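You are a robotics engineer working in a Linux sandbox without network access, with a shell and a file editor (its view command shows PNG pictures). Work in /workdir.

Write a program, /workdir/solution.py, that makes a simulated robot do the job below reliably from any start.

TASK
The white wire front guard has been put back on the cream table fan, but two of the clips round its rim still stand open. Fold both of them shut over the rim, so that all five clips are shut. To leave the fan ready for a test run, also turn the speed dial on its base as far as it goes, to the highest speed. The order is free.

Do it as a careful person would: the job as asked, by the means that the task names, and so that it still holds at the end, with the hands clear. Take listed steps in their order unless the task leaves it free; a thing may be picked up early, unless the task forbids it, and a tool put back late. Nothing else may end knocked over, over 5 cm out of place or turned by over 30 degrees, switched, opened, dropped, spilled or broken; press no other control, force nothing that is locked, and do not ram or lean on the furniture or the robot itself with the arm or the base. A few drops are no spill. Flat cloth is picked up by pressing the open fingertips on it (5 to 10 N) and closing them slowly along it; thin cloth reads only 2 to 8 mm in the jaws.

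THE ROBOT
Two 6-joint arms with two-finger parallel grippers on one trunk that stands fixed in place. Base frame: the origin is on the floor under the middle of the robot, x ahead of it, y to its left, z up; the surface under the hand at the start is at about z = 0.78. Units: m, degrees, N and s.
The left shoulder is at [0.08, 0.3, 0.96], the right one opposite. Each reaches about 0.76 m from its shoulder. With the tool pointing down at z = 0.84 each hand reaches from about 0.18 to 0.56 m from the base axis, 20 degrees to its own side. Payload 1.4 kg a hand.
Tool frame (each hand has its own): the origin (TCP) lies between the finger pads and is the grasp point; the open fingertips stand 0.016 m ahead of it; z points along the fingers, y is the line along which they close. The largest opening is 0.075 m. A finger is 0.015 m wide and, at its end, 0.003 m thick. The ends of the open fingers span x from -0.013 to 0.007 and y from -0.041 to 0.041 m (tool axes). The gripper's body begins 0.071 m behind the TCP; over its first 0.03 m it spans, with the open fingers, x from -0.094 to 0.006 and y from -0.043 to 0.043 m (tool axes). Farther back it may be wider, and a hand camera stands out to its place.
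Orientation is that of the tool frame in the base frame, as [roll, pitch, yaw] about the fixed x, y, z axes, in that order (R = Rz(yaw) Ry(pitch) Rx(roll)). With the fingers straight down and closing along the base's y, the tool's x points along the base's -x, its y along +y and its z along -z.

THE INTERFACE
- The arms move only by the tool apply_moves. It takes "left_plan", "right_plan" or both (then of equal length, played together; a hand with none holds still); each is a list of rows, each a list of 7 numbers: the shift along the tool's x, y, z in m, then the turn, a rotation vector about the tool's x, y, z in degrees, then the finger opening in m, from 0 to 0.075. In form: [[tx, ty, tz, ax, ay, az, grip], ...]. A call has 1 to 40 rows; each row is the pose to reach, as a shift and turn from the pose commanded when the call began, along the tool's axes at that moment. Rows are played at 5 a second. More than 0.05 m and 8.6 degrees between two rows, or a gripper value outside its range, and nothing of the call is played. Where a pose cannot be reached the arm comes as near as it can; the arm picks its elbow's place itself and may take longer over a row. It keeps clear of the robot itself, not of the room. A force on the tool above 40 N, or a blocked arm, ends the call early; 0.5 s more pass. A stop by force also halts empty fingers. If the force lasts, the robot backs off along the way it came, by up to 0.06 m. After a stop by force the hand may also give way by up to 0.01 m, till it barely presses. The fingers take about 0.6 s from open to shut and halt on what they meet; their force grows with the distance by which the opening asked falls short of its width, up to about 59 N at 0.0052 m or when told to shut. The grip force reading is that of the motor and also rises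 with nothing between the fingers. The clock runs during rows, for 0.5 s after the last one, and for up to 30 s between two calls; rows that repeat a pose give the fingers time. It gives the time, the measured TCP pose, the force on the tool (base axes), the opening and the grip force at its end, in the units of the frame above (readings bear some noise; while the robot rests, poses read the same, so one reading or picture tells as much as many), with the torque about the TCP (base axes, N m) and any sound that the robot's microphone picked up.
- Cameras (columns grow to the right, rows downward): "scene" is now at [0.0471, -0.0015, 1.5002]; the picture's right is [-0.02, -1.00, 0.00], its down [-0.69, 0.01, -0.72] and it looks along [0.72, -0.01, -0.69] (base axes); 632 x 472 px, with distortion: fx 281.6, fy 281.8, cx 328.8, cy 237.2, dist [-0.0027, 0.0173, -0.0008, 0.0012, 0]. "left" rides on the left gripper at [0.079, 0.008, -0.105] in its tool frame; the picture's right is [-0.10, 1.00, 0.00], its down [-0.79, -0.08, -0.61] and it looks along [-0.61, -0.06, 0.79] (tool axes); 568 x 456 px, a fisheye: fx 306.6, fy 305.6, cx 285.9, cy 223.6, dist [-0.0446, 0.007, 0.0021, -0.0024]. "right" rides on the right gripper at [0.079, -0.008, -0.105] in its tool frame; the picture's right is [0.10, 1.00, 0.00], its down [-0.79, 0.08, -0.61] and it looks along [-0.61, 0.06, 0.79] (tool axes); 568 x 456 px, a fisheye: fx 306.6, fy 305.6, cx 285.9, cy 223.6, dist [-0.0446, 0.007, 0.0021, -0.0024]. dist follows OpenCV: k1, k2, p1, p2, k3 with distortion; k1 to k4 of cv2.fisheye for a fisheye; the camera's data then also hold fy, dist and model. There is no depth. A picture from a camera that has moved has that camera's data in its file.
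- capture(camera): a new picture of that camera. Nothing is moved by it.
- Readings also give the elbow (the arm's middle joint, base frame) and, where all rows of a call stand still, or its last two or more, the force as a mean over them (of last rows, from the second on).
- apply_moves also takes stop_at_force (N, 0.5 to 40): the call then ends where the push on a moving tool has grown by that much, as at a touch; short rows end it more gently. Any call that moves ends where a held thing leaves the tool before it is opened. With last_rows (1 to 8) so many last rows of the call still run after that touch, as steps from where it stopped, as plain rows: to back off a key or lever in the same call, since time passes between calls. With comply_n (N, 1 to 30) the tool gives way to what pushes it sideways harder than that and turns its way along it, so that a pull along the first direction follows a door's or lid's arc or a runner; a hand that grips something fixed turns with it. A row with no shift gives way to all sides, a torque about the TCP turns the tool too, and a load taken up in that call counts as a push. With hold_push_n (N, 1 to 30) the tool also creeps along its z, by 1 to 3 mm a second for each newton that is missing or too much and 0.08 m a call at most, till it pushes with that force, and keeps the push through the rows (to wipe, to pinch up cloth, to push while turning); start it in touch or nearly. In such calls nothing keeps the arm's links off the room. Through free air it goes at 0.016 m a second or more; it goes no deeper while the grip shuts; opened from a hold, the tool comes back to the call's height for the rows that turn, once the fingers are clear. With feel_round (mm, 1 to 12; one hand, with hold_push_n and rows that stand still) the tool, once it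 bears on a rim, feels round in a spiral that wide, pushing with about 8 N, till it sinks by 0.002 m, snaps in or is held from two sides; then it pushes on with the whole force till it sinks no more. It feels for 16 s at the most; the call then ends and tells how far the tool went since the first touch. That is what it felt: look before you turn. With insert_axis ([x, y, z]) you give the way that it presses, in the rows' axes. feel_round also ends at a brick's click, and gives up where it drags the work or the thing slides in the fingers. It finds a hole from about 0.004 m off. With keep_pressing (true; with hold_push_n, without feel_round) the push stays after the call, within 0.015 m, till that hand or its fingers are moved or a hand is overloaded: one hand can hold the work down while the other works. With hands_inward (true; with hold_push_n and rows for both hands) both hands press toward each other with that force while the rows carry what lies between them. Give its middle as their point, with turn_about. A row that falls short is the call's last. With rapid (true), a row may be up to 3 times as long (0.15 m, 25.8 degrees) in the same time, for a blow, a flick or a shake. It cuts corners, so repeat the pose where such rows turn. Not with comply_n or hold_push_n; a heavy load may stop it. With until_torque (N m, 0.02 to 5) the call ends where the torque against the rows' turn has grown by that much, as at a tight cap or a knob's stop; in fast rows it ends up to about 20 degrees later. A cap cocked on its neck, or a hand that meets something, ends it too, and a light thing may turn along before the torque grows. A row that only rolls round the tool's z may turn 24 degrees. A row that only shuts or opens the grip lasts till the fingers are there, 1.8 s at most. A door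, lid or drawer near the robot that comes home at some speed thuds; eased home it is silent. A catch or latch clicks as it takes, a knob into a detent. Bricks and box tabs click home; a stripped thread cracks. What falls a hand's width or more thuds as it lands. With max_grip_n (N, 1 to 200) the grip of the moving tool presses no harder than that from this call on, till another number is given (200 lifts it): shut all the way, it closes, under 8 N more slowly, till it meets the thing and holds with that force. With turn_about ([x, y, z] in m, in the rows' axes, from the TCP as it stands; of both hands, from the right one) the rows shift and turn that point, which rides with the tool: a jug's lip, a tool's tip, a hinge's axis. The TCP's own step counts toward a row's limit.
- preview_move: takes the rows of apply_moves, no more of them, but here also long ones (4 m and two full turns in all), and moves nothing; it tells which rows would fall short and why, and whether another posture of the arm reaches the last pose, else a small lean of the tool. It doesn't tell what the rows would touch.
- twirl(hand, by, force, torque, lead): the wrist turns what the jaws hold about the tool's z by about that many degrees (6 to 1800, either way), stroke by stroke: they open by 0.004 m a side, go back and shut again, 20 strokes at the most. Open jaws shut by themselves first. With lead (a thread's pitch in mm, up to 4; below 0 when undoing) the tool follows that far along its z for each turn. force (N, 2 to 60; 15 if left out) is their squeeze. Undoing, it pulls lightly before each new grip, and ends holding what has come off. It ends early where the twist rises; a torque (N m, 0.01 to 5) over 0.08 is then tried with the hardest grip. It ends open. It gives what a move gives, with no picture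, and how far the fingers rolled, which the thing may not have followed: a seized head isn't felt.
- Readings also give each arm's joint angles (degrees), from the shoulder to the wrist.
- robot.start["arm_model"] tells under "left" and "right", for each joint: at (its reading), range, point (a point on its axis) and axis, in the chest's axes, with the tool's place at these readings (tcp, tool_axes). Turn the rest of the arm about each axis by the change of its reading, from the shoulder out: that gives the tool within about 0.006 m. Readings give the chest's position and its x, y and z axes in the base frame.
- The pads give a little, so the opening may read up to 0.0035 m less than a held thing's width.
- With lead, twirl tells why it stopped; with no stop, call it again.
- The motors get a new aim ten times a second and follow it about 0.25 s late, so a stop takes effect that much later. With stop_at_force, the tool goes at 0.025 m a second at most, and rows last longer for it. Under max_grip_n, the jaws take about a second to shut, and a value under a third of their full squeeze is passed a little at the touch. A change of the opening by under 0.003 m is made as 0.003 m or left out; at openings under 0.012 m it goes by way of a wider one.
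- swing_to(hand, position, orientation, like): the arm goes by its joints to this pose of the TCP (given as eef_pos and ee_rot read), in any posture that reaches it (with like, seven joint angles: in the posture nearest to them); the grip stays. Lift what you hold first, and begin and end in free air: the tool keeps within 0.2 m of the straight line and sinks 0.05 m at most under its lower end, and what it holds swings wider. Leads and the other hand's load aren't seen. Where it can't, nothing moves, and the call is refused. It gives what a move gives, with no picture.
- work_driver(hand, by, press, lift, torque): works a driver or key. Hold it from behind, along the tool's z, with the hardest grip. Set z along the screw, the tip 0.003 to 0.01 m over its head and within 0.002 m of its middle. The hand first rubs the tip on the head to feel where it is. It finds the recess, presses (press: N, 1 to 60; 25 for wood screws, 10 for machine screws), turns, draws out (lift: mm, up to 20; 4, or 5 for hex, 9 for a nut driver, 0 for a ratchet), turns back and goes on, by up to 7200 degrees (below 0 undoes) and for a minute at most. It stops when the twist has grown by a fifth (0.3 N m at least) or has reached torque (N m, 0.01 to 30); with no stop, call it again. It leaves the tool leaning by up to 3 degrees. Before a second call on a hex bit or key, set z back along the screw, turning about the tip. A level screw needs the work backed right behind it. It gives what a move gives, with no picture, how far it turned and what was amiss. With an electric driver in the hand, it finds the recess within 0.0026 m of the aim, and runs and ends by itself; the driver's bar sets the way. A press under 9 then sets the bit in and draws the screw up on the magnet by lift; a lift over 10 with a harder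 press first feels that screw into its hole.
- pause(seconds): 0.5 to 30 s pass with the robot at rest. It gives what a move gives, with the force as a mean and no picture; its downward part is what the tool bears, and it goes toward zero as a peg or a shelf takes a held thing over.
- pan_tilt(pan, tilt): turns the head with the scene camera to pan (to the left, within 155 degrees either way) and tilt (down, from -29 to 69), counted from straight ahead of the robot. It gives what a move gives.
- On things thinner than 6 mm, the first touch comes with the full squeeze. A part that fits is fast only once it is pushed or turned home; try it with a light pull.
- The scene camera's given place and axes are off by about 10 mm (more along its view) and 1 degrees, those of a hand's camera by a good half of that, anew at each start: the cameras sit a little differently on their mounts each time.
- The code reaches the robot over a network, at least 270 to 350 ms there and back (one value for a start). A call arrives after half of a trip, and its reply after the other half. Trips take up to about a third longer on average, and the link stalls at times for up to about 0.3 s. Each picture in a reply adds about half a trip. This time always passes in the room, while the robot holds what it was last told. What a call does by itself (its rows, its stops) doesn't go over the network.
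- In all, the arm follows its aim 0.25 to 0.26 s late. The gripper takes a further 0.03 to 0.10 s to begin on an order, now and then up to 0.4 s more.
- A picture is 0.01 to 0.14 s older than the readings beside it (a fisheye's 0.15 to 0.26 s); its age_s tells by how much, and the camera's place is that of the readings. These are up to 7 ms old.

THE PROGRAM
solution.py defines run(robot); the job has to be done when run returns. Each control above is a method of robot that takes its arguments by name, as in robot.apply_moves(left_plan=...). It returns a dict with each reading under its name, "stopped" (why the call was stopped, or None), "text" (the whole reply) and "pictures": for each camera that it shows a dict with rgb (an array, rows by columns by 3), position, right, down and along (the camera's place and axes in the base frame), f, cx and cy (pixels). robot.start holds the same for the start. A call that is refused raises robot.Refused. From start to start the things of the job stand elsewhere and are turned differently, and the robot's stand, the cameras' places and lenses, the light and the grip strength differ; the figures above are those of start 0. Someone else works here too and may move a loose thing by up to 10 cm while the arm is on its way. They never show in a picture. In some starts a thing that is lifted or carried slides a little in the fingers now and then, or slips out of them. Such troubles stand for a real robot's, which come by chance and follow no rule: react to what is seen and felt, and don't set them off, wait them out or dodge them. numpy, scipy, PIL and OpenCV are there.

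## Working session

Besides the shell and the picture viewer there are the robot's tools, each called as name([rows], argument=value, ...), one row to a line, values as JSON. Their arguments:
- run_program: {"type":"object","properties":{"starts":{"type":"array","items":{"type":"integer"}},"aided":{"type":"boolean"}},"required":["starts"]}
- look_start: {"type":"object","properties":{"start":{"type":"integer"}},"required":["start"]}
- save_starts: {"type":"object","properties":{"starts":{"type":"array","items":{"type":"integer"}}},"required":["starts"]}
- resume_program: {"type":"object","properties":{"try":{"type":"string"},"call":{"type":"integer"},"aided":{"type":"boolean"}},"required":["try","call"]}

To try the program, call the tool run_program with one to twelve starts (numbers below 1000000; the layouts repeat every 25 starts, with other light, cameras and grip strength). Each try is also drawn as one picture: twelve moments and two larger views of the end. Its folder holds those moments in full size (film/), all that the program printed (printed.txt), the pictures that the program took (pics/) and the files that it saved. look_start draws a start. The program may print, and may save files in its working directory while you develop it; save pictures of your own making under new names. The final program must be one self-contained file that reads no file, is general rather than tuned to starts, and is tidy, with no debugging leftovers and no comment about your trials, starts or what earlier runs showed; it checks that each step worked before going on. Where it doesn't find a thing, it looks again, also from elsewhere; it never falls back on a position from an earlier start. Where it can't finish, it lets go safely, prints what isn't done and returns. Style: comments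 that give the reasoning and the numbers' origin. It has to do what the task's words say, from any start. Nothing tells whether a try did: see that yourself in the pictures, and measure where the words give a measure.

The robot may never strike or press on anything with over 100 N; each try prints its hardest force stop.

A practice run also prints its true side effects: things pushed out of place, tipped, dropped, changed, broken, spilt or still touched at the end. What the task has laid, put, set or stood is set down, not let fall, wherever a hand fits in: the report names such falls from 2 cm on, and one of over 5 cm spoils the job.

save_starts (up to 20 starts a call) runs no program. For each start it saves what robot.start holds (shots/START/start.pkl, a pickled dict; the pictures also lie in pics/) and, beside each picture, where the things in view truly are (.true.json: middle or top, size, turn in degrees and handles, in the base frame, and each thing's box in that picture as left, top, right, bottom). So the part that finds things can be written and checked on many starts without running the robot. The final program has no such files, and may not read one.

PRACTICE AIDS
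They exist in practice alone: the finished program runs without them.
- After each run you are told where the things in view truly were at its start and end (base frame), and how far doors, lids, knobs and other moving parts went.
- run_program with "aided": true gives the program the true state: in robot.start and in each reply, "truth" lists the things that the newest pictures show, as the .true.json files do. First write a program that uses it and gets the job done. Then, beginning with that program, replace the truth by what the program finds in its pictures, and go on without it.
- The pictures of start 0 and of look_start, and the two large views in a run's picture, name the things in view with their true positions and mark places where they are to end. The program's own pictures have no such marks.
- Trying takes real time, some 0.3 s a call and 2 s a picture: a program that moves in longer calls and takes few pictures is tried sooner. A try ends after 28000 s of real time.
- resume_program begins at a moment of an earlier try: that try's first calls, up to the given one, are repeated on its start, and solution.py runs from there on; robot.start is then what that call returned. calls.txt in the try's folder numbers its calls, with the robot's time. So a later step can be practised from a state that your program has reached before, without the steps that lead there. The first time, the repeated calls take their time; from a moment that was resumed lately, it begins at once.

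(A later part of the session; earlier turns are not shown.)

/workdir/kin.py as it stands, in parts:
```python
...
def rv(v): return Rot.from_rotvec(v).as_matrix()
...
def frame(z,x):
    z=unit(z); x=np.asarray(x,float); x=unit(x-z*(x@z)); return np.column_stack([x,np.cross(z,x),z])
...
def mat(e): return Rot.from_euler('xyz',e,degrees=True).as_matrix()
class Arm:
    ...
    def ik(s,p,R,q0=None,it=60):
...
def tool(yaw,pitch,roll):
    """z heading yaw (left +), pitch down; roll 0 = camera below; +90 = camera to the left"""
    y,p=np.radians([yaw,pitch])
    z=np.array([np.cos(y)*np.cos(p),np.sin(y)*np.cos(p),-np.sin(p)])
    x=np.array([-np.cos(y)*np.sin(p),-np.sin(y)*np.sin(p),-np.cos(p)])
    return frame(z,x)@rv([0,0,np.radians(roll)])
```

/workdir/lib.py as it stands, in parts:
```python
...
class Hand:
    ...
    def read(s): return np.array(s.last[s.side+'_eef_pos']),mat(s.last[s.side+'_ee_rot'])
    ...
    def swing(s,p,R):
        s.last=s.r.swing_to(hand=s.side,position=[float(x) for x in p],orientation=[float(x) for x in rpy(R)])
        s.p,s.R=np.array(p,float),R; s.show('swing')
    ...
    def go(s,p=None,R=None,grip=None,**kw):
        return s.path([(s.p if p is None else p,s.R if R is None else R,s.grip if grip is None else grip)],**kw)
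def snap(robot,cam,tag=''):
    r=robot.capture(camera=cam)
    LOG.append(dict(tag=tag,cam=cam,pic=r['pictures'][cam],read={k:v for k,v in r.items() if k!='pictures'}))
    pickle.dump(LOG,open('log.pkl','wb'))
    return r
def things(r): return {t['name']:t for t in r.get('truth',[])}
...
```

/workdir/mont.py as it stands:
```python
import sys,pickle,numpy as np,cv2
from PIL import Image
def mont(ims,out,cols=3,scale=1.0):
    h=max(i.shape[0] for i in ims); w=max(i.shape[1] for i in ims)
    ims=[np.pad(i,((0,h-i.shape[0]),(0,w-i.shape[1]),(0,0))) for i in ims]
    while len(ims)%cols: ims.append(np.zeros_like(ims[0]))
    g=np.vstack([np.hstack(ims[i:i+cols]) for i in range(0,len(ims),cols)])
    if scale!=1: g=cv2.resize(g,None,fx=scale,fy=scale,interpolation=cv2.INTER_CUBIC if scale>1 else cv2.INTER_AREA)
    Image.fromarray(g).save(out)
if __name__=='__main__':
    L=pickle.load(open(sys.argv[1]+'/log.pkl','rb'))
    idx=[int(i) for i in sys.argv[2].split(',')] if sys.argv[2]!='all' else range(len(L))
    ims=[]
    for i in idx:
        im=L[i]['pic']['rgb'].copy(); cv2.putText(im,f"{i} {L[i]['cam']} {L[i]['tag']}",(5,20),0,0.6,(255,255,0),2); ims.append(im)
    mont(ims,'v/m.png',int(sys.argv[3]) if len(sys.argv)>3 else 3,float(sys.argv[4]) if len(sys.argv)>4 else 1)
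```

View /workdir/v/a.png

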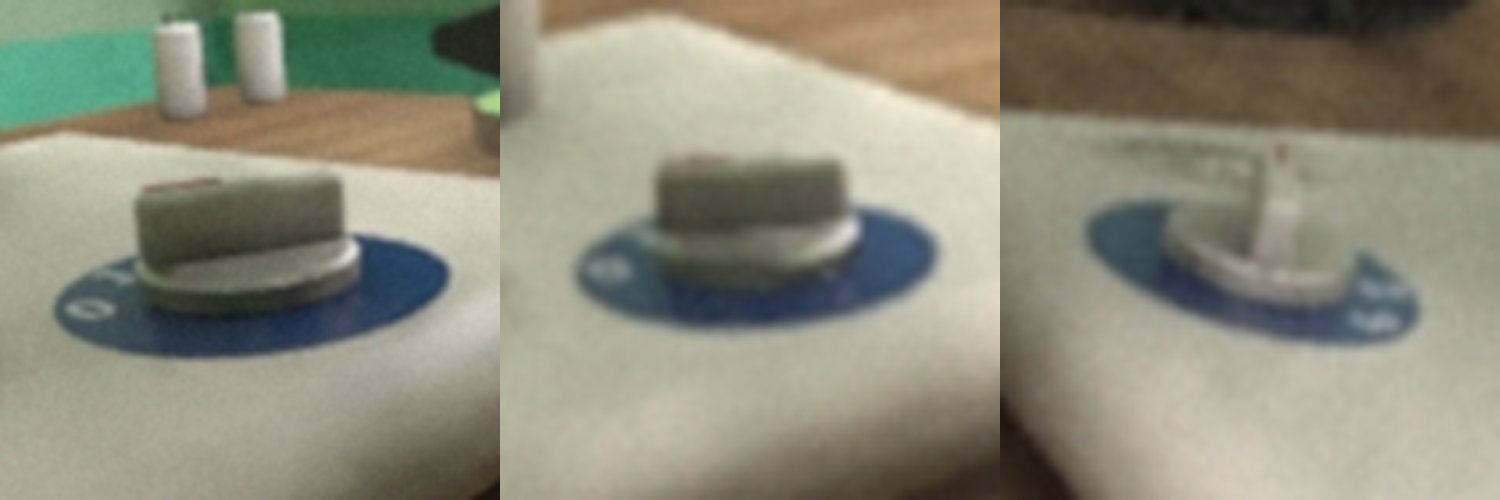

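View /workdir/v/m.png

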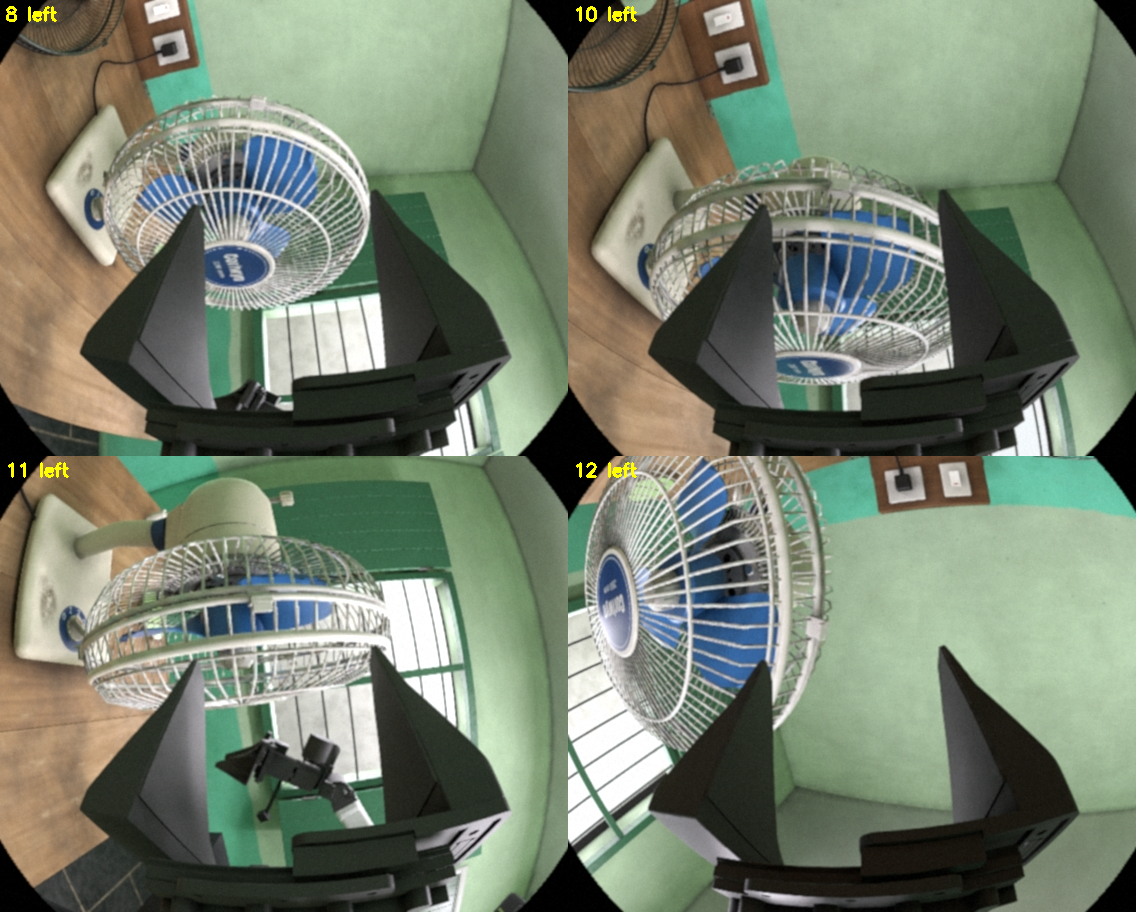

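```bash
cd /workdir; cat >> mont.py <<'E'
def crop(im,x,y,r,k=0,size=400):
    x=int(round(x));y=int(round(y))
    im=np.pad(im,((r,r),(r,r),(0,0)))[y:y+2*r,x:x+2*r]
    return np.ascontiguousarray(np.rot90(cv2.resize(im,(size,size),interpolation=cv2.INTER_CUBIC),k))
E
python3 -c "
from mont import *
L=pickle.load(open('runs/004_start1/log.pkl','rb'))
I=lambda i:L[i]['pic']['rgb']
mont([crop(I(8),258,104,30),crop(I(10),270,185,40),crop(I(11),262,148,40),crop(I(12),247,172,40),crop(I(6),470,40,50),crop(I(5),65,275,40),crop(I(4),400,30,40),crop(I(2),62,245,40)],'v/a.png',4)
"; grep -h -o '{"name": "table fan motor",[^}]*}' shots/*/pics/*.true.json | sort | uniq | head -1;  python3 -c "
import pickle
L=pickle.load(open('/workdir/runs/004_start1/log.pkl','rb'))
for t in L[11]['read']['truth']:
    if 'motor' in t['name'] or 'swing' in t['name'] or 'second table' in t['name'] or t['name']=='table fan': print(t)
"
```

```text
{'name': 'second table fan guard clip', 'centre': [0.586, 0.169, 1.125], 'handles': [[0.582, 0.173, 1.126]], 'moves': 'turns', 'axis': [0.0, -0.31, 0.95], 'pivot': [0.592, 0.164, 1.123], 'now': 100.0, 'shut_open': [0.0, 100.0]}
{'name': 'table fan motor', 'centre': [0.733, 0.0, 1.063], 'moves': 'turns', 'axis': [0.0, 0.0, 1.0], 'pivot': [0.77, 0.0, 1.07], 'now': 0.0, 'shut_open': [0.0, 42.0]}
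{'name': 'table fan swing knob', 'centre': [0.786, 0.0, 1.148], 'handles': [[0.786, 0.0, 1.153]], 'moves': 'slides', 'axis': [0.0, 0.0, -1.0], 'now': 0.0, 'shut_open': [0.0, 0.01]}
```

View /workdir/v/a.png

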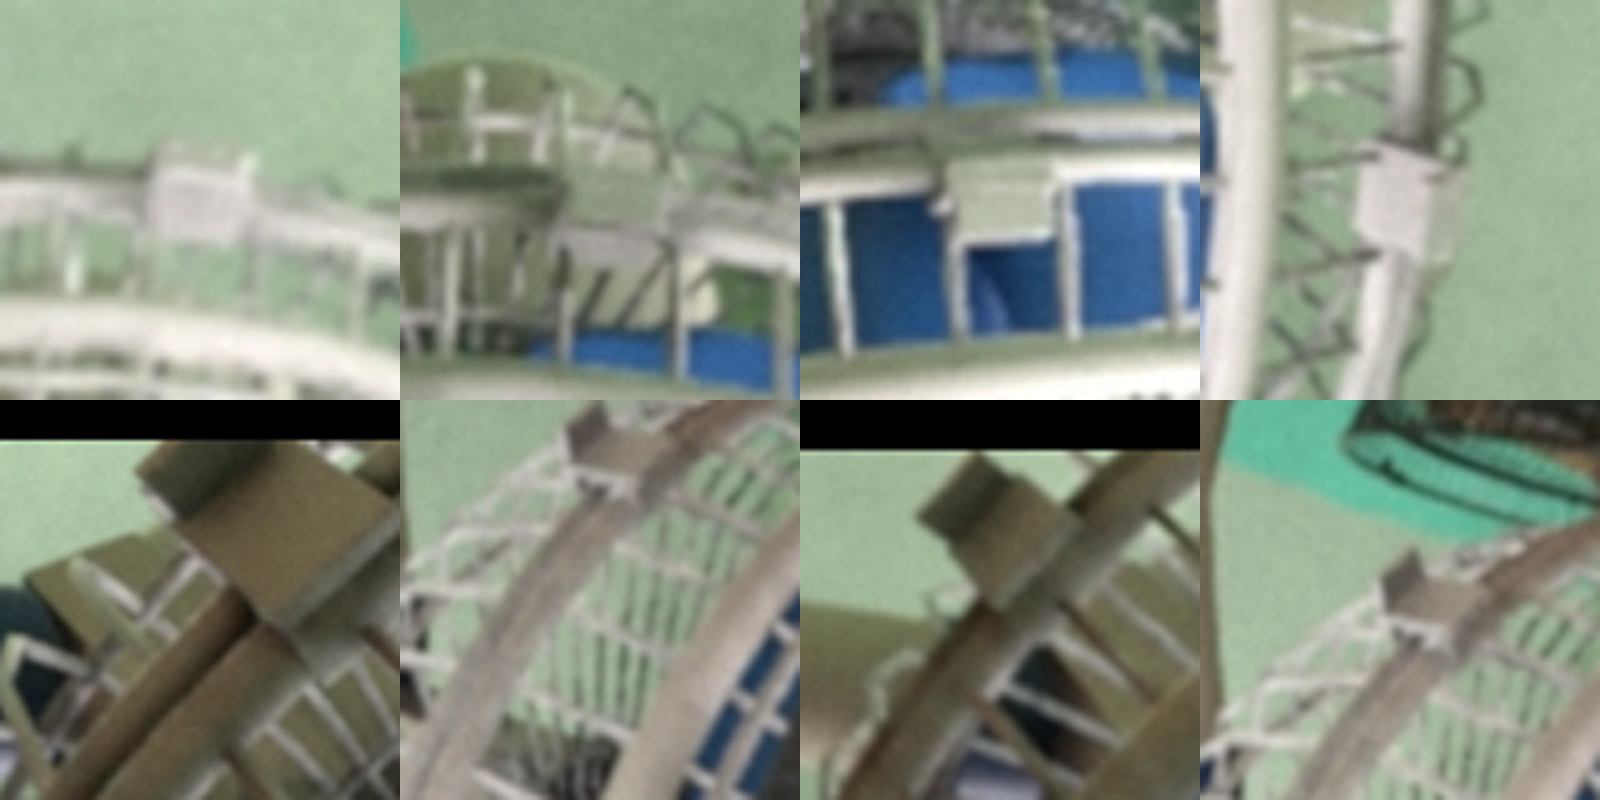

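```bash
cd /workdir; cat > e2.py <<'E'
def run(robot):
    L=Hand(robot,'left'); Rt=Hand(robot,'right')
    Rt.swing([0.42,-0.13,0.99],tool(80,20,0))
    for yaw in (0,-90,90):
        R=rv([0,0,np.radians(yaw-10)])@tool(0,90,0)
        L.swing(np.array([0.455,0.04,0.86])+0.044*R[:,0],R)
        L.go(grip=0.0,max_grip_n=10,hold=3)
        snap(robot,'right'); snap(robot,'scene')
    snap(robot,'left')
    for g in (0.02,0.04,0.06,0.075):
        L.go(grip=g,hold=3); snap(robot,'left')
    snap(robot,'right')
E
cat kin.py lib.py e2.py > solution.py; python3 -c "
from kin import *
import pickle
np.set_printoptions(precision=3,suppress=True)
d=pickle.load(open('shots/0/start.pkl','rb'))
L=Arm(d['arm_model']['left']);Rr=Arm(d['arm_model']['right'])
q,e=Rr.ik(np.array([0.42,-0.13,0.99]),tool(80,20,0)); print(q,e)
for yaw in (0,-90,90):
    R=rv([0,0,np.radians(yaw-10)])@tool(0,90,0)
    print(L.ik(np.array([0.455,0.04,0.86])+0.044*R[:,0],R))
"
```

```text
[  5.271   7.037   0.    113.751  23.338  24.967 -51.406] 6.685039063056047e-07
(array([33.355, 50.034,  0.   , 60.385, 69.578, 89.998, 23.358]), np.float64(1.926550426164516e-06))
(array([ 33.359,  50.038,   0.   ,  60.379,  69.581,  90.001, -66.638]), np.float64(3.316991633198371e-06))
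(array([ 33.357,  50.021,   0.   ,  60.409,  69.563,  89.999, 113.36 ]), np.float64(8.209906685293704e-06))
```

run_program(starts=[4])

```text
start 4: the program ran to its end; ended at 29 s after 23 calls; force stops 0; side effects: none; picture: runs/005_start4/film.png
truly, at the start (base frame, m): second table fan guard clip middle [0.636, 0.169, 1.125], turned to 100.0 degrees (shut 0.0, open 100.0); fifth table fan guard clip middle [0.636, -0.169, 1.125], turned to 100.0 degrees (shut 0.0, open 100.0); table fan speed dial middle [0.715, 0.0, 0.825], turned to 0.0 degrees (shut 0.0, open 120.0); second pedestal fan guard clip middle [0.667, 0.357, 0.84], turned to 100.0 degrees (shut 0.0, open 100.0); third table fan guard clip middle [0.649, 0.104, 0.927], turned to 0.0 degrees (shut 0.0, open 100.0); fourth table fan guard clip middle [0.649, -0.104, 0.927], turned to 0.0 degrees (shut 0.0, open 100.0); soap paste tin middle [0.71, -0.275, 0.79], turned 0.0 degrees; spares drawer middle [0.594, 0.037, 0.647], slid to 0.0 (shut 0.0, open 0.36); table fan front guard middle [0.611, 0.0, 1.07], turned -90.0 degrees; table fan rotor nut middle [0.631, 0.0, 1.07], turned -90.0 degrees; table fan guard screw middle [0.716, 0.056, 1.07], turned -90.0 degrees; table fan rotor middle [0.671, -0.015, 1.059], turned -90.0 degrees
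truly, at the end (base frame, m): second table fan guard clip middle [0.636, 0.169, 1.125], turned to 100.0 degrees (shut 0.0, open 100.0); fifth table fan guard clip middle [0.636, -0.169, 1.125], turned to 100.0 degrees (shut 0.0, open 100.0); table fan speed dial middle [0.715, 0.0, 0.825], turned to 0.0 degrees (shut 0.0, open 120.0); fourth table fan guard clip middle [0.649, -0.104, 0.927], turned to 0.0 degrees (shut 0.0, open 100.0); table fan front guard middle [0.611, 0.0, 1.07], turned -90.0 degrees; third table fan guard clip middle [0.649, 0.104, 0.927], turned to 0.0 degrees (shut 0.0, open 100.0); spares drawer middle [0.594, 0.037, 0.647], slid to 0.0 (shut 0.0, open 0.36); table fan rotor nut middle [0.631, 0.0, 1.07], turned -90.0 degrees; table fan rotor middle [0.671, -0.015, 1.059], turned -90.0 degrees; table fan guard screw middle [0.716, 0.0, 1.014], turned -90.0 degrees; table fan rear guard middle [0.681, 0.0, 1.07], turned -90.0 degrees; table fan guard screw middle [0.716, 0.0, 1.126], turned -90.0 degrees; table fan middle [0.795, 0.0, 0.894], turned 0.0 degrees; first table fan guard clip middle [0.649, 0.0, 1.247], turned to -0.0 degrees (shut 0.0, open 100.0); soap paste tin middle [0.71, -0.275, 0.79], turned 0.0 degrees; table fan motor middle [0.783, 0.0, 1.063], turned to 0.0 degrees (shut 0.0, open 42.0)
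truly, parts that move: second table fan guard clip turns from 0 (shut) to 100 (open) degrees: 100 at the start, 100 to 100 on the way, 100 at the end; fifth table fan guard clip turns from 0 (shut) to 100 (open) degrees: 100 at the start, 100 to 100 on the way, 100 at the end; table fan speed dial turns from 0 (shut) to 120 (open) degrees: 0 at the start, 0 to 0 on the way, 0 at the end; second pedestal fan guard clip turns from 0 (shut) to 100 (open) degrees: 100 at the start, 100 to 100 on the way, 100 at the end; third table fan guard clip turns from 0 (shut) to 100 (open) degrees: 0 at the start, 0 to 0 on the way, 0 at the end; fourth table fan guard clip turns from 0 (shut) to 100 (open) degrees: 0 at the start, 0 to 0 on the way, 0 at the end; spares drawer slides from 0 (shut) to 360 (open) mm: 0 at the start, 0 to 0 on the way, 0 at the end; first table fan guard clip turns from 0 (shut) to 100 (open) degrees: -0 at the start, -0 to -0 on the way, -0 at the end
swing right t 1.3 p [ 0.4229 -0.1314  0.9884] err mm [ 2.9 -1.4 -1.6] rot err [-0.3  0.1 -0.5] F [-2.1, 0.0, -0.8] T [-0.05, -0.07, -0.09] gap 0.0749 0.1 stop None []
swing left t 2.7 p [0.4107 0.044  0.8638] err mm [-1.  -3.6  3.8] rot err [-0.6 -0.6 -0.7] F [-9.6, 5.5, -0.9] T [-0.08, -0.04, -0.08] gap 0.0749 0.1 stop None []
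path left t 8.8 p [0.4118 0.0459 0.8637] err mm [ 0.1 -1.7  3.7] rot err [-0.6 -0.6 -0.4] F [-3.5, 1.8, 0.1] T [-0.04, -0.01, -0.07] gap 0.0 44.5 stop None []
swing left t 11.3 p [0.4629 0.082  0.8618] err mm [ 0.3 -1.3  1.8] rot err [-0.3 -0.4  0. ] F [6.9, -3.8, 0.5] T [0.07, 0.01, 0.04] gap 0.0 44.3 stop None []
path left t 12.9 p [0.4625 0.0821 0.8615] err mm [-0.1 -1.2  1.5] rot err [-0.2 -0.3  0. ] F [1.6, -2.0, 0.7] T [-0.02, -0.01, 0.05] gap 0.0 44.4 stop None []
swing left t 16.1 p [ 0.4476 -0.0044  0.8625] err mm [ 0.2 -1.1  2.5] rot err [-0.3 -0.4 -0.4] F [4.6, -3.1, 0.9] T [0.05, 0.05, -0.06] gap 0.0 44.3 stop None []
path left t 17.7 p [ 0.4475 -0.0044  0.8623] err mm [ 0.1 -1.1  2.3] rot err [-0.3 -0.4 -0.4] F [1.8, -0.9, 0.8] T [0.01, 0.02, -0.02] gap 0.0 44.5 stop None []
path left t 21.0 p [ 0.4471 -0.0043  0.8622] err mm [-0.3 -1.   2.2] rot err [-0.1 -0.2 -0.3] F [1.9, -1.5, 0.9] T [0.03, 0.03, -0.03] gap 0.0198 0.2 stop None []
path left t 23.4 p [ 0.4465 -0.0036  0.8597] err mm [-0.9 -0.3 -0.3] rot err [-0.  -0.1 -0.3] F [3.4, -1.7, 1.3] T [0.03, 0.04, -0.02] gap 0.04 0.0 stop None []
path left t 25.7 p [ 0.4463 -0.0036  0.8596] err mm [-1.1 -0.3 -0.4] rot err [-0.  -0.1 -0.2] F [-1.9, 1.3, -0.9] T [-0.01, 0.05, -0.01] gap 0.0602 0.1 stop None []
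path left t 28.2 p [ 0.4462 -0.0035  0.8595] err mm [-1.2 -0.2 -0.5] rot err [-0.  -0.  -0.3] F [-3.4, 3.3, -1.3] T [0.0, 0.02, 0.01] gap 0.0749 0.0 stop None []
```

```bash
cd /workdir; cat > cam.py <<'E'
def project(pic,X):
    """camera-frame points -> pixels"""
    X=np.asarray(X,float); k=pic['dist']
    if pic['model']=='fisheye':
        r=np.hypot(X[...,0],X[...,1])+1e-12; t=np.arctan2(r,X[...,2]); t2=t*t
        s=t*(1+t2*(k[0]+t2*(k[1]+t2*(k[2]+t2*k[3]))))/r
        u,v=X[...,0]*s,X[...,1]*s
    else:
        z=np.maximum(X[...,2],1e-3); x,y=X[...,0]/z,X[...,1]/z; r2=x*x+y*y
        s=1+r2*(k[0]+r2*(k[1]+r2*k[4]))
        u=x*s+2*k[2]*x*y+k[3]*(r2+2*x*x); v=y*s+k[2]*(r2+2*y*y)+2*k[3]*x*y
    return np.stack([pic['cx']+pic['f']*u,pic['cy']+pic['fy']*v],-1)
def rays(pic,uv):
    import cv2
    K=np.array([[pic['f'],0,pic['cx']],[0,pic['fy'],pic['cy']],[0,0,1.]])
    uv=np.asarray(uv,float).reshape(-1,1,2); k=np.array(pic['dist'],float)
    xy=(cv2.fisheye.undistortPoints(uv,K,k) if pic['model']=='fisheye' else cv2.undistortPoints(uv,K,k))[:,0]
    d=np.c_[xy,np.ones(len(xy))]; return d/np.linalg.norm(d,axis=1,keepdims=True)
def campose(pic):
    u,_,vt=np.linalg.svd(np.column_stack([pic['right'],pic['down'],pic['along']])); return np.array(pic['position'],float),u@vt
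E
cat kin.py cam.py > geo.py; cat > ortho.py <<'E'
from geo import *; from mont import *
L=pickle.load(open('runs/005_start4/log.pkl','rb'))
ims=[]
for i,ax,off in ((0,0,(0,0,0)),(2,1,(-0.0,0,0)),(4,1,(-0.0,0,0)),(11,1,(0,0,0))):
    e=L[i]; pic=e['pic']; p=np.array(e['read']['left_eef_pos']); R=mat(e['read']['left_ee_rot']); c,C=campose(pic)
    a,b=np.meshgrid(np.linspace(-0.125,0.125,500),np.linspace(-0.2,0.05,500))
    P=np.zeros(a.shape+(3,)); P[...,ax]=a; P[...,2]=b
    if ax==1: P[...,0]=np.clip(b*0.5,-0.044,0)
    uv=project(pic,((P@R.T+p)-c)@C).astype(np.float32)
    im=cv2.remap(pic['rgb'],uv[...,0],uv[...,1],cv2.INTER_CUBIC); im=(255*(im/255)**0.6).astype(np.uint8)
    for k in range(-120,121,20): cv2.line(im,(250+2*k,0),(250+2*k,499),(255,0,0) if k==0 else (90,90,160),1)
    for k in range(-200,50,20): cv2.line(im,(0,400+2*k),(499,400+2*k),(255,0,0) if k==0 else (90,90,160),1)
    ims.append(im)
mont(ims,'v/a.png',2,1.3)
E
python3 ortho.py
```

```text
Traceback (most recent call last):
  File "/workdir/ortho.py", line 5, in <module>
    e=L[i]; pic=e['pic']; p=np.array(e['read']['left_eef_pos']); R=mat(e['read']['left_ee_rot']); c,C=campose(pic)
                                     ~~~~~~~~~^^^^^^^^^^^^^^^^
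KeyError: 'left_eef_pos'
```

View /workdir/v/a.png

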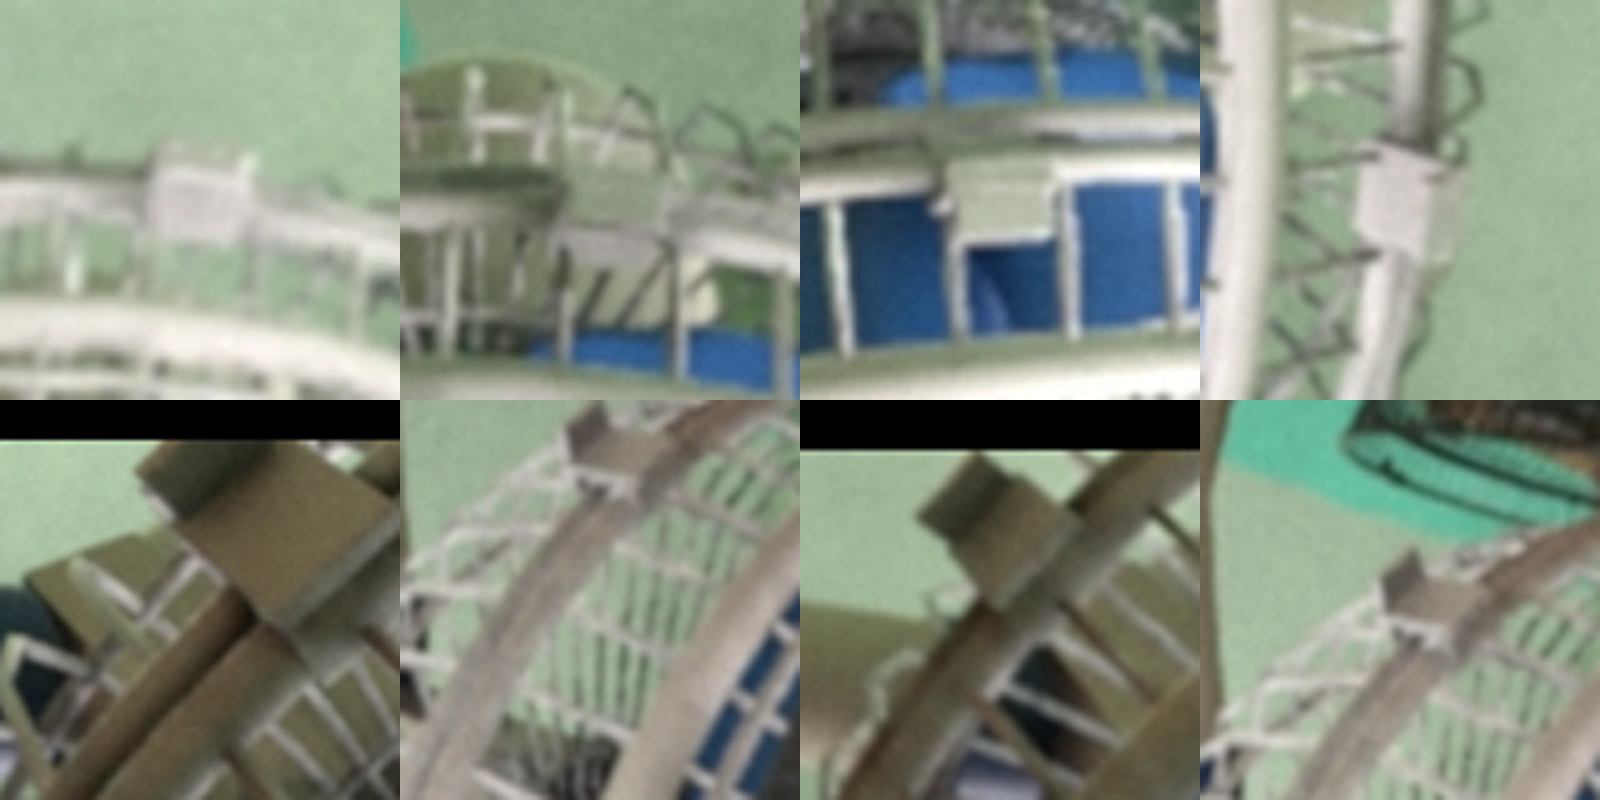

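```bash
cd /workdir; python3 -c "
import pickle
L=pickle.load(open('runs/005_start4/log.pkl','rb')); print(L[0]['read'])
L=pickle.load(open('runs/004_start1/log.pkl','rb')); print(L[0]['read'].keys())"
python3 - <<'E'
s=open('/workdir/ortho.py').read()
s=s.replace("p=np.array(e['read']['left_eef_pos']); R=mat(e['read']['left_ee_rot']);","p=np.array({0:[0.4118,0.0459,0.8637],2:[0.4625,0.0821,0.8615],4:[0.4475,-0.0044,0.8623],11:[0.4462,-0.0035,0.8595]}[i]); R=rv([0,0,np.radians({0:0,2:-90,4:90,11:90}[i]-10)])@tool(0,90,0);")
open('/workdir/ortho.py','w').write(s)
E
python3 ortho.py
```

```text
{'stopped': None, 'text': 'taken', 'taken': ''}
dict_keys(['stopped', 'text', 'taken', 'truth'])
```

View /workdir/v/a.png

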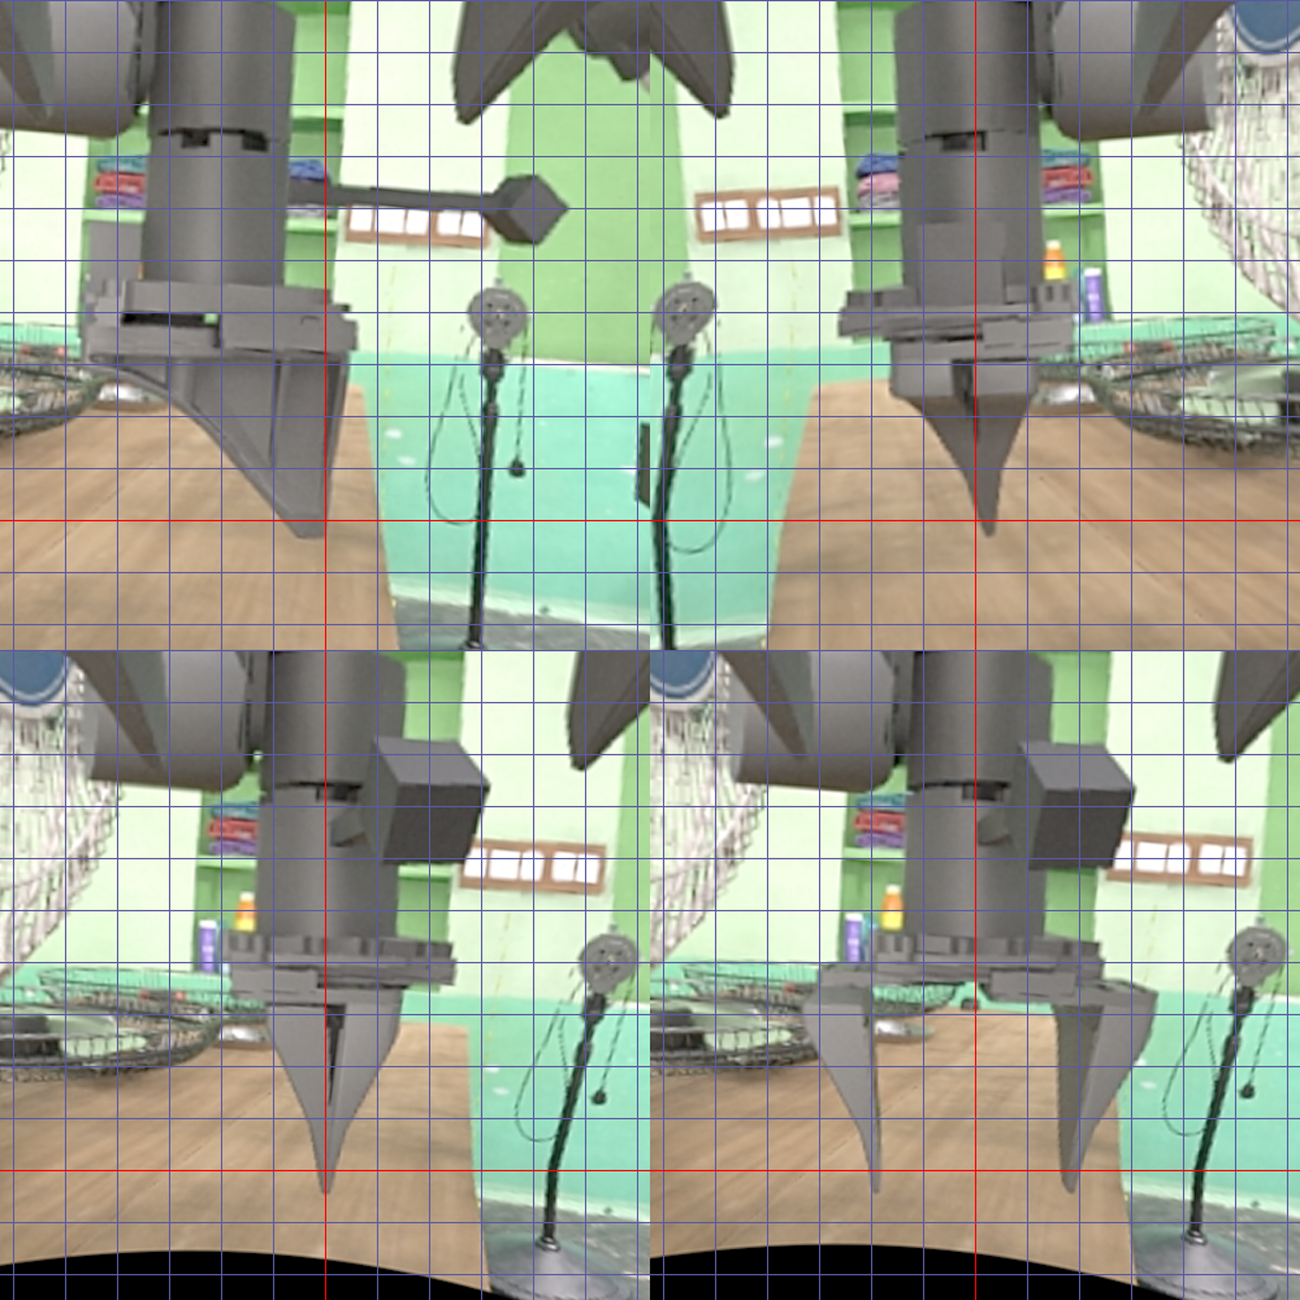

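```bash
cd /workdir; cat > e3.py <<'E'
def run(robot):
    T=things(robot.start); O=np.array(T['table fan front guard']['centre'])+[0.031,0,0]
    print('O',O)
    snap(robot,'scene','start')
    for side,s in (('left',1),('right',-1)):
        H=Hand(robot,side)
        rad=np.array([0,s*np.cos(np.radians(18)),np.sin(np.radians(18))]); ax=np.array([1.,0,0]); tan=s*np.cross(rad,ax)
        C=O+0.1724*rad
        def Rc(a): return frame(np.cos(np.radians(a))*ax-np.sin(np.radians(a))*rad,tan)
        H.swing(C-0.15*ax+0.03*rad+[0,0,0.0],tool(-s*30,25,0)); snap(robot,side,'far_open')
        H.go(grip=0.0,max_grip_n=15,hold=2); snap(robot,side,'far')
        H.go(C-0.07*ax+0.04*rad,Rc(40)); snap(robot,side,'mid')
        H.go(C-0.04*ax+0.025*rad,Rc(40)); snap(robot,side,'near')
        H.go(C-0.0*ax+0.06*rad,Rc(75)); snap(robot,side,'side')
        H.go(C-0.15*ax+0.06*rad,Rc(40))
        D=O+[0.073,0,-0.238]
        R=tool(-s*25,25,s*90)
        H.swing(D-0.20*R[:,2],R); snap(robot,side,'dfar+')
        R=tool(-s*25,25,-s*90)
        H.swing(D-0.20*R[:,2],R); snap(robot,side,'dfar')
        R=tool(-s*35,14,-s*90)
        H.go(D-0.11*R[:,2],R); snap(robot,side,'dmid')
        H.go(D-0.06*R[:,2]+[0,0,0.003],R,step=0.015); snap(robot,side,'dnear')
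        H.go(D-0.12*R[:,2],R)
        R=tool(-s*25,25,-s*90)
        H.go(D-0.20*R[:,2],R)
        H.swing([0.40,s*0.30,0.95],tool(0,60,0))
E
cat kin.py lib.py e3.py > solution.py
```

```text
(no output)
```

run_program(starts=[4], aided=true)

```text
start 4: the program ran to its end; ended at 63 s after 45 calls; force stops 0; side effects: none; picture: runs/006_start4/film.png
truly, at the start (base frame, m): second table fan guard clip middle [0.636, 0.169, 1.125], turned to 100.0 degrees (shut 0.0, open 100.0); fifth table fan guard clip middle [0.636, -0.169, 1.125], turned to 100.0 degrees (shut 0.0, open 100.0); table fan speed dial middle [0.715, 0.0, 0.825], turned to 0.0 degrees (shut 0.0, open 120.0); second pedestal fan guard clip middle [0.667, 0.357, 0.84], turned to 100.0 degrees (shut 0.0, open 100.0); third table fan guard clip middle [0.649, 0.104, 0.927], turned to 0.0 degrees (shut 0.0, open 100.0); fourth table fan guard clip middle [0.649, -0.104, 0.927], turned to 0.0 degrees (shut 0.0, open 100.0); soap paste tin middle [0.71, -0.275, 0.79], turned 0.0 degrees; spares drawer middle [0.594, 0.037, 0.647], slid to 0.0 (shut 0.0, open 0.36); table fan front guard middle [0.611, 0.0, 1.07], turned -90.0 degrees; table fan rotor nut middle [0.631, 0.0, 1.07], turned -90.0 degrees; table fan guard screw middle [0.716, 0.056, 1.07], turned -90.0 degrees; table fan rotor middle [0.671, -0.015, 1.059], turned -90.0 degrees
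truly, at the end (base frame, m): second table fan guard clip middle [0.636, 0.169, 1.125], turned to 100.0 degrees (shut 0.0, open 100.0); fifth table fan guard clip middle [0.636, -0.169, 1.125], turned to 100.0 degrees (shut 0.0, open 100.0); table fan speed dial middle [0.715, 0.0, 0.825], turned to 0.0 degrees (shut 0.0, open 120.0); second pedestal fan guard clip middle [0.667, 0.357, 0.84], turned to 100.0 degrees (shut 0.0, open 100.0); fourth table fan guard clip middle [0.649, -0.104, 0.927], turned to 0.0 degrees (shut 0.0, open 100.0); third table fan guard clip middle [0.649, 0.104, 0.927], turned to 0.0 degrees (shut 0.0, open 100.0); soap paste tin middle [0.71, -0.275, 0.79], turned 0.0 degrees; table fan front guard middle [0.611, 0.0, 1.07], turned -90.0 degrees; table fan rotor nut middle [0.631, 0.0, 1.07], turned -90.0 degrees; table fan guard screw middle [0.716, -0.056, 1.07], turned -90.0 degrees; table fan rotor middle [0.671, -0.015, 1.059], turned -90.0 degrees; table fan rear guard middle [0.681, 0.0, 1.07], turned -90.0 degrees; table fan guard screw middle [0.716, 0.0, 1.014], turned -90.0 degrees; spares drawer middle [0.594, 0.037, 0.647], slid to 0.0 (shut 0.0, open 0.36)
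truly, parts that move: second table fan guard clip turns from 0 (shut) to 100 (open) degrees: 100 at the start, 100 to 100 on the way, 100 at the end; fifth table fan guard clip turns from 0 (shut) to 100 (open) degrees: 100 at the start, 100 to 100 on the way, 100 at the end; table fan speed dial turns from 0 (shut) to 120 (open) degrees: 0 at the start, 0 to 0 on the way, 0 at the end; second pedestal fan guard clip turns from 0 (shut) to 100 (open) degrees: 100 at the start, 100 to 100 on the way, 100 at the end; third table fan guard clip turns from 0 (shut) to 100 (open) degrees: 0 at the start, 0 to 0 on the way, 0 at the end; fourth table fan guard clip turns from 0 (shut) to 100 (open) degrees: 0 at the start, 0 to 0 on the way, 0 at the end; spares drawer slides from 0 (shut) to 360 (open) mm: 0 at the start, 0 to 0 on the way, 0 at the end; first table fan guard clip turns from 0 (shut) to 100 (open) degrees: -0 at the start, -0 to -0 on the way, -0 at the end
stop None []
path left t 29.8 p [0.5505 0.0763 0.9151] err mm [-0.2 -0.3 -1.4] rot err [-0.2 -0.2 -0.4] F [3.5, 0.5, -1.9] T [0.0, -0.05, -0.08] gap 0.0 44.4 stop None []
swing left t 31.4 p [0.3989 0.2986 0.9454] err mm [-1.1 -1.4 -4.6] rot err [-0.2  0.7  0. ] F [-1.0, -1.2, -3.5] T [-0.07, -0.06, 0.02] gap 0.0 45.0 stop None []
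swing right t 32.7 p [ 0.4937 -0.1941  1.1477] err mm [ 1.7 -1.6 15.2] rot err [ 0.3 -2.6 -0.4] F [0.4, -1.0, 2.9] T [0.08, -0.05, -0.05] gap 0.0749 0.1 stop None []
path right t 39.0 p [ 0.4918 -0.1937  1.1349] err mm [-0.2 -1.2  2.4] rot err [ 0.1 -0.3 -0.2] F [-0.6, -1.6, -1.8] T [0.01, -0.08, 0.01] gap 0.0003 0.0 stop None []
path right t 41.4 p [ 0.5672 -0.1993  1.1327] err mm [-4.8  2.7 -2.9] rot err [ 0.2  0.9 -0.3] F [-4.2, -0.6, -2.5] T [0.05, 0.09, 0.0] gap 0.0003 0.1 stop None []
path right t 43.3 p [ 0.5979 -0.1897  1.1312] err mm [-4.1 -2.   0.2] rot err [ 0.   0.2 -0.1] F [-8.3, -1.3, -3.9] T [0.0, -0.01, 0.02] gap 0.0003 0.0 stop None []
path right t 45.7 p [ 0.6263 -0.2092  1.1413] err mm [-15.7  11.8  -0.5] rot err [ -0.1  -4.1 -11.6] F [-8.0, 1.9, -3.1] T [-0.05, -0.01, -0.11] gap 0.0003 0.0 stop None []
path right t 48.5 p [ 0.4816 -0.1824  1.1278] err mm [-10.4  38.6 -14. ] rot err [ -0.2  -3.4 -10.7] F [-0.4, -1.4, -0.1] T [-0.09, 0.06, 0.06] gap 0.0003 0.2 stop None []
swing right t 50.0 p [ 0.5512 -0.077   0.9188] err mm [ 0.5 -0.4  2.3] rot err [ 0.5  0.  -0. ] F [-0.6, -0.3, 1.2] T [0.01, 0.13, 0.01] gap 0.0003 0.0 stop None []
swing right t 52.6 p [ 0.5486 -0.0761  0.9179] err mm [-2.1  0.5  1.4] rot err [-0.1 -0.3  0.1] F [-3.5, -0.3, 0.4] T [-0.08, -0.08, 0.01] gap 0.0003 0.1 stop None []
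path right t 55.0 p [ 0.6265 -0.0598  0.863 ] err mm [-1.1  1.4  4.4] rot err [ 0.2  0.5 -0.1] F [-4.8, -0.6, 2.7] T [0.01, 0.07, -0.08] gap 0.0003 0.1 stop None []
path right t 57.3 p [ 0.667  -0.0351  0.857 ] err mm [-0.3 -1.7  7.5] rot err [ 0.2 -0.6  0.2] F [-6.5, -1.9, 1.4] T [-0.03, -0.06, 0.05] gap 0.0003 0.1 stop None []
path right t 59.3 p [ 0.6186 -0.0652  0.8506] err mm [ -1.    1.6 -10.4] rot err [-0.1  1.3 -0.1] F [4.7, 1.5, -2.4] T [-0.03, 0.07, -0.03] gap 0.0003 0.0 stop None []
path right t 60.9 p [ 0.5531 -0.0779  0.9122] err mm [ 2.4 -1.3 -4.3] rot err [-0.1 -0.3  0.3] F [3.5, 0.6, -2.2] T [0.01, -0.08, 0.05] gap 0.0003 0.1 stop None []
swing right t 62.5 p [ 0.3993 -0.2984  0.9445] err mm [-0.7  1.6 -5.5] rot err [ 0.3  0.7 -0.1] F [1.8, 1.5, -0.8] T [0.05, -0.05, -0.06] gap 0.0003 0.0 stop None []
```

```bash
cd /workdir; head -14 runs/006_start4/printed.txt | cut -c1-150; python3 mont.py runs/006_start4 2,3,4,5,6,7,8,9,18 3
```

```text
O [0.642 0.    1.07 ]
swing left t 1.7 p [0.4925 0.1932 1.1444] err mm [ 0.5  0.7 11.9] rot err [-0.6 -1.8  0.4] F [-0.9, 0.4, 0.6] T [-0.04, -0.08, 0.01] gap 0.0749 0.0 st
path left t 8.1 p [0.4921 0.1926 1.1343] err mm [0.1 0.1 1.8] rot err [-0.1 -0.3  0.1] F [-1.1, 0.8, -0.8] T [0.02, -0.03, -0.01] gap 0.0 44.9 stop No
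path left t 10.4 p [0.5691 0.2007 1.135 ] err mm [-2.9 -1.3 -0.6] rot err [-0.2  0.8  0.4] F [-5.1, -1.2, -1.5] T [-0.04, 0.11, 0.05] gap 0.0 44.1 sto
path left t 12.3 p [0.5992 0.1893 1.1327] err mm [-2.8  1.6  1.7] rot err [-0.   0.1  0.1] F [-4.4, 0.5, -1.4] T [0.0, 0.02, -0.07] gap 0.0 44.7 stop 
path left t 14.7 p [0.6269 0.2087 1.1422] err mm [-15.1 -12.3   0.4] rot err [ 0.2 -4.6 11.7] F [-8.8, -1.2, -3.8] T [0.04, -0.08, 0.07] gap 0.0 44.5 
path left t 17.5 p [0.4827 0.1805 1.1273] err mm [ -9.3 -40.5 -14.5] rot err [ 0.2 -3.2 10.8] F [3.8, -0.1, 2.9] T [0.03, 0.08, -0.04] gap 0.0 44.7 st
swing left t 19.0 p [0.5479 0.078  0.9132] err mm [-2.8  1.4 -3.3] rot err [-0.   0.7 -0.1] F [-1.8, 0.3, 1.8] T [0.01, 0.17, -0.02] gap 0.0 44.7 stop
swing left t 21.6 p [0.5486 0.0762 0.9171] err mm [-2.1 -0.4  0.6] rot err [ 0.3 -0.1 -0.3] F [-2.7, 1.0, 1.4] T [0.09, -0.06, 0.04] gap 0.0 44.6 stop
path left t 23.9 p [0.6266 0.06   0.8636] err mm [-1.  -1.2  5. ] rot err [0.  0.2 0.4] F [-4.5, 0.6, 2.8] T [0.04, 0.09, 0.08] gap 0.0 44.7 stop None
path left t 26.2 p [0.6662 0.0347 0.8567] err mm [-1.1  1.3  7.2] rot err [-0.1 -0.9 -0.1] F [-6.5, 2.0, 2.9] T [0.02, -0.09, -0.06] gap 0.0 45.1 stop
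path left t 28.2 p [0.6187 0.0646 0.8521] err mm [-0.9 -2.2 -8.9] rot err [0.2 1.  0.4] F [4.8, -1.9, -2.8] T [0.03, 0.1, 0.08] gap 0.0 44.5 stop None
path left t 29.8 p [0.5505 0.0763 0.9151] err mm [-0.2 -0.3 -1.4] rot err [-0.2 -0.2 -0.4] F [3.5, 0.5, -1.9] T [0.0, -0.05, -0.08] gap 0.0 44.4 stop 
swing left t 31.4 p [0.3989 0.2986 0.9454] err mm [-1.1 -1.4 -4.6] rot err [-0.2  0.7  0. ] F [-1.0, -1.2, -3.5] T [-0.07, -0.06, 0.02] gap 0.0 45.0 s
```

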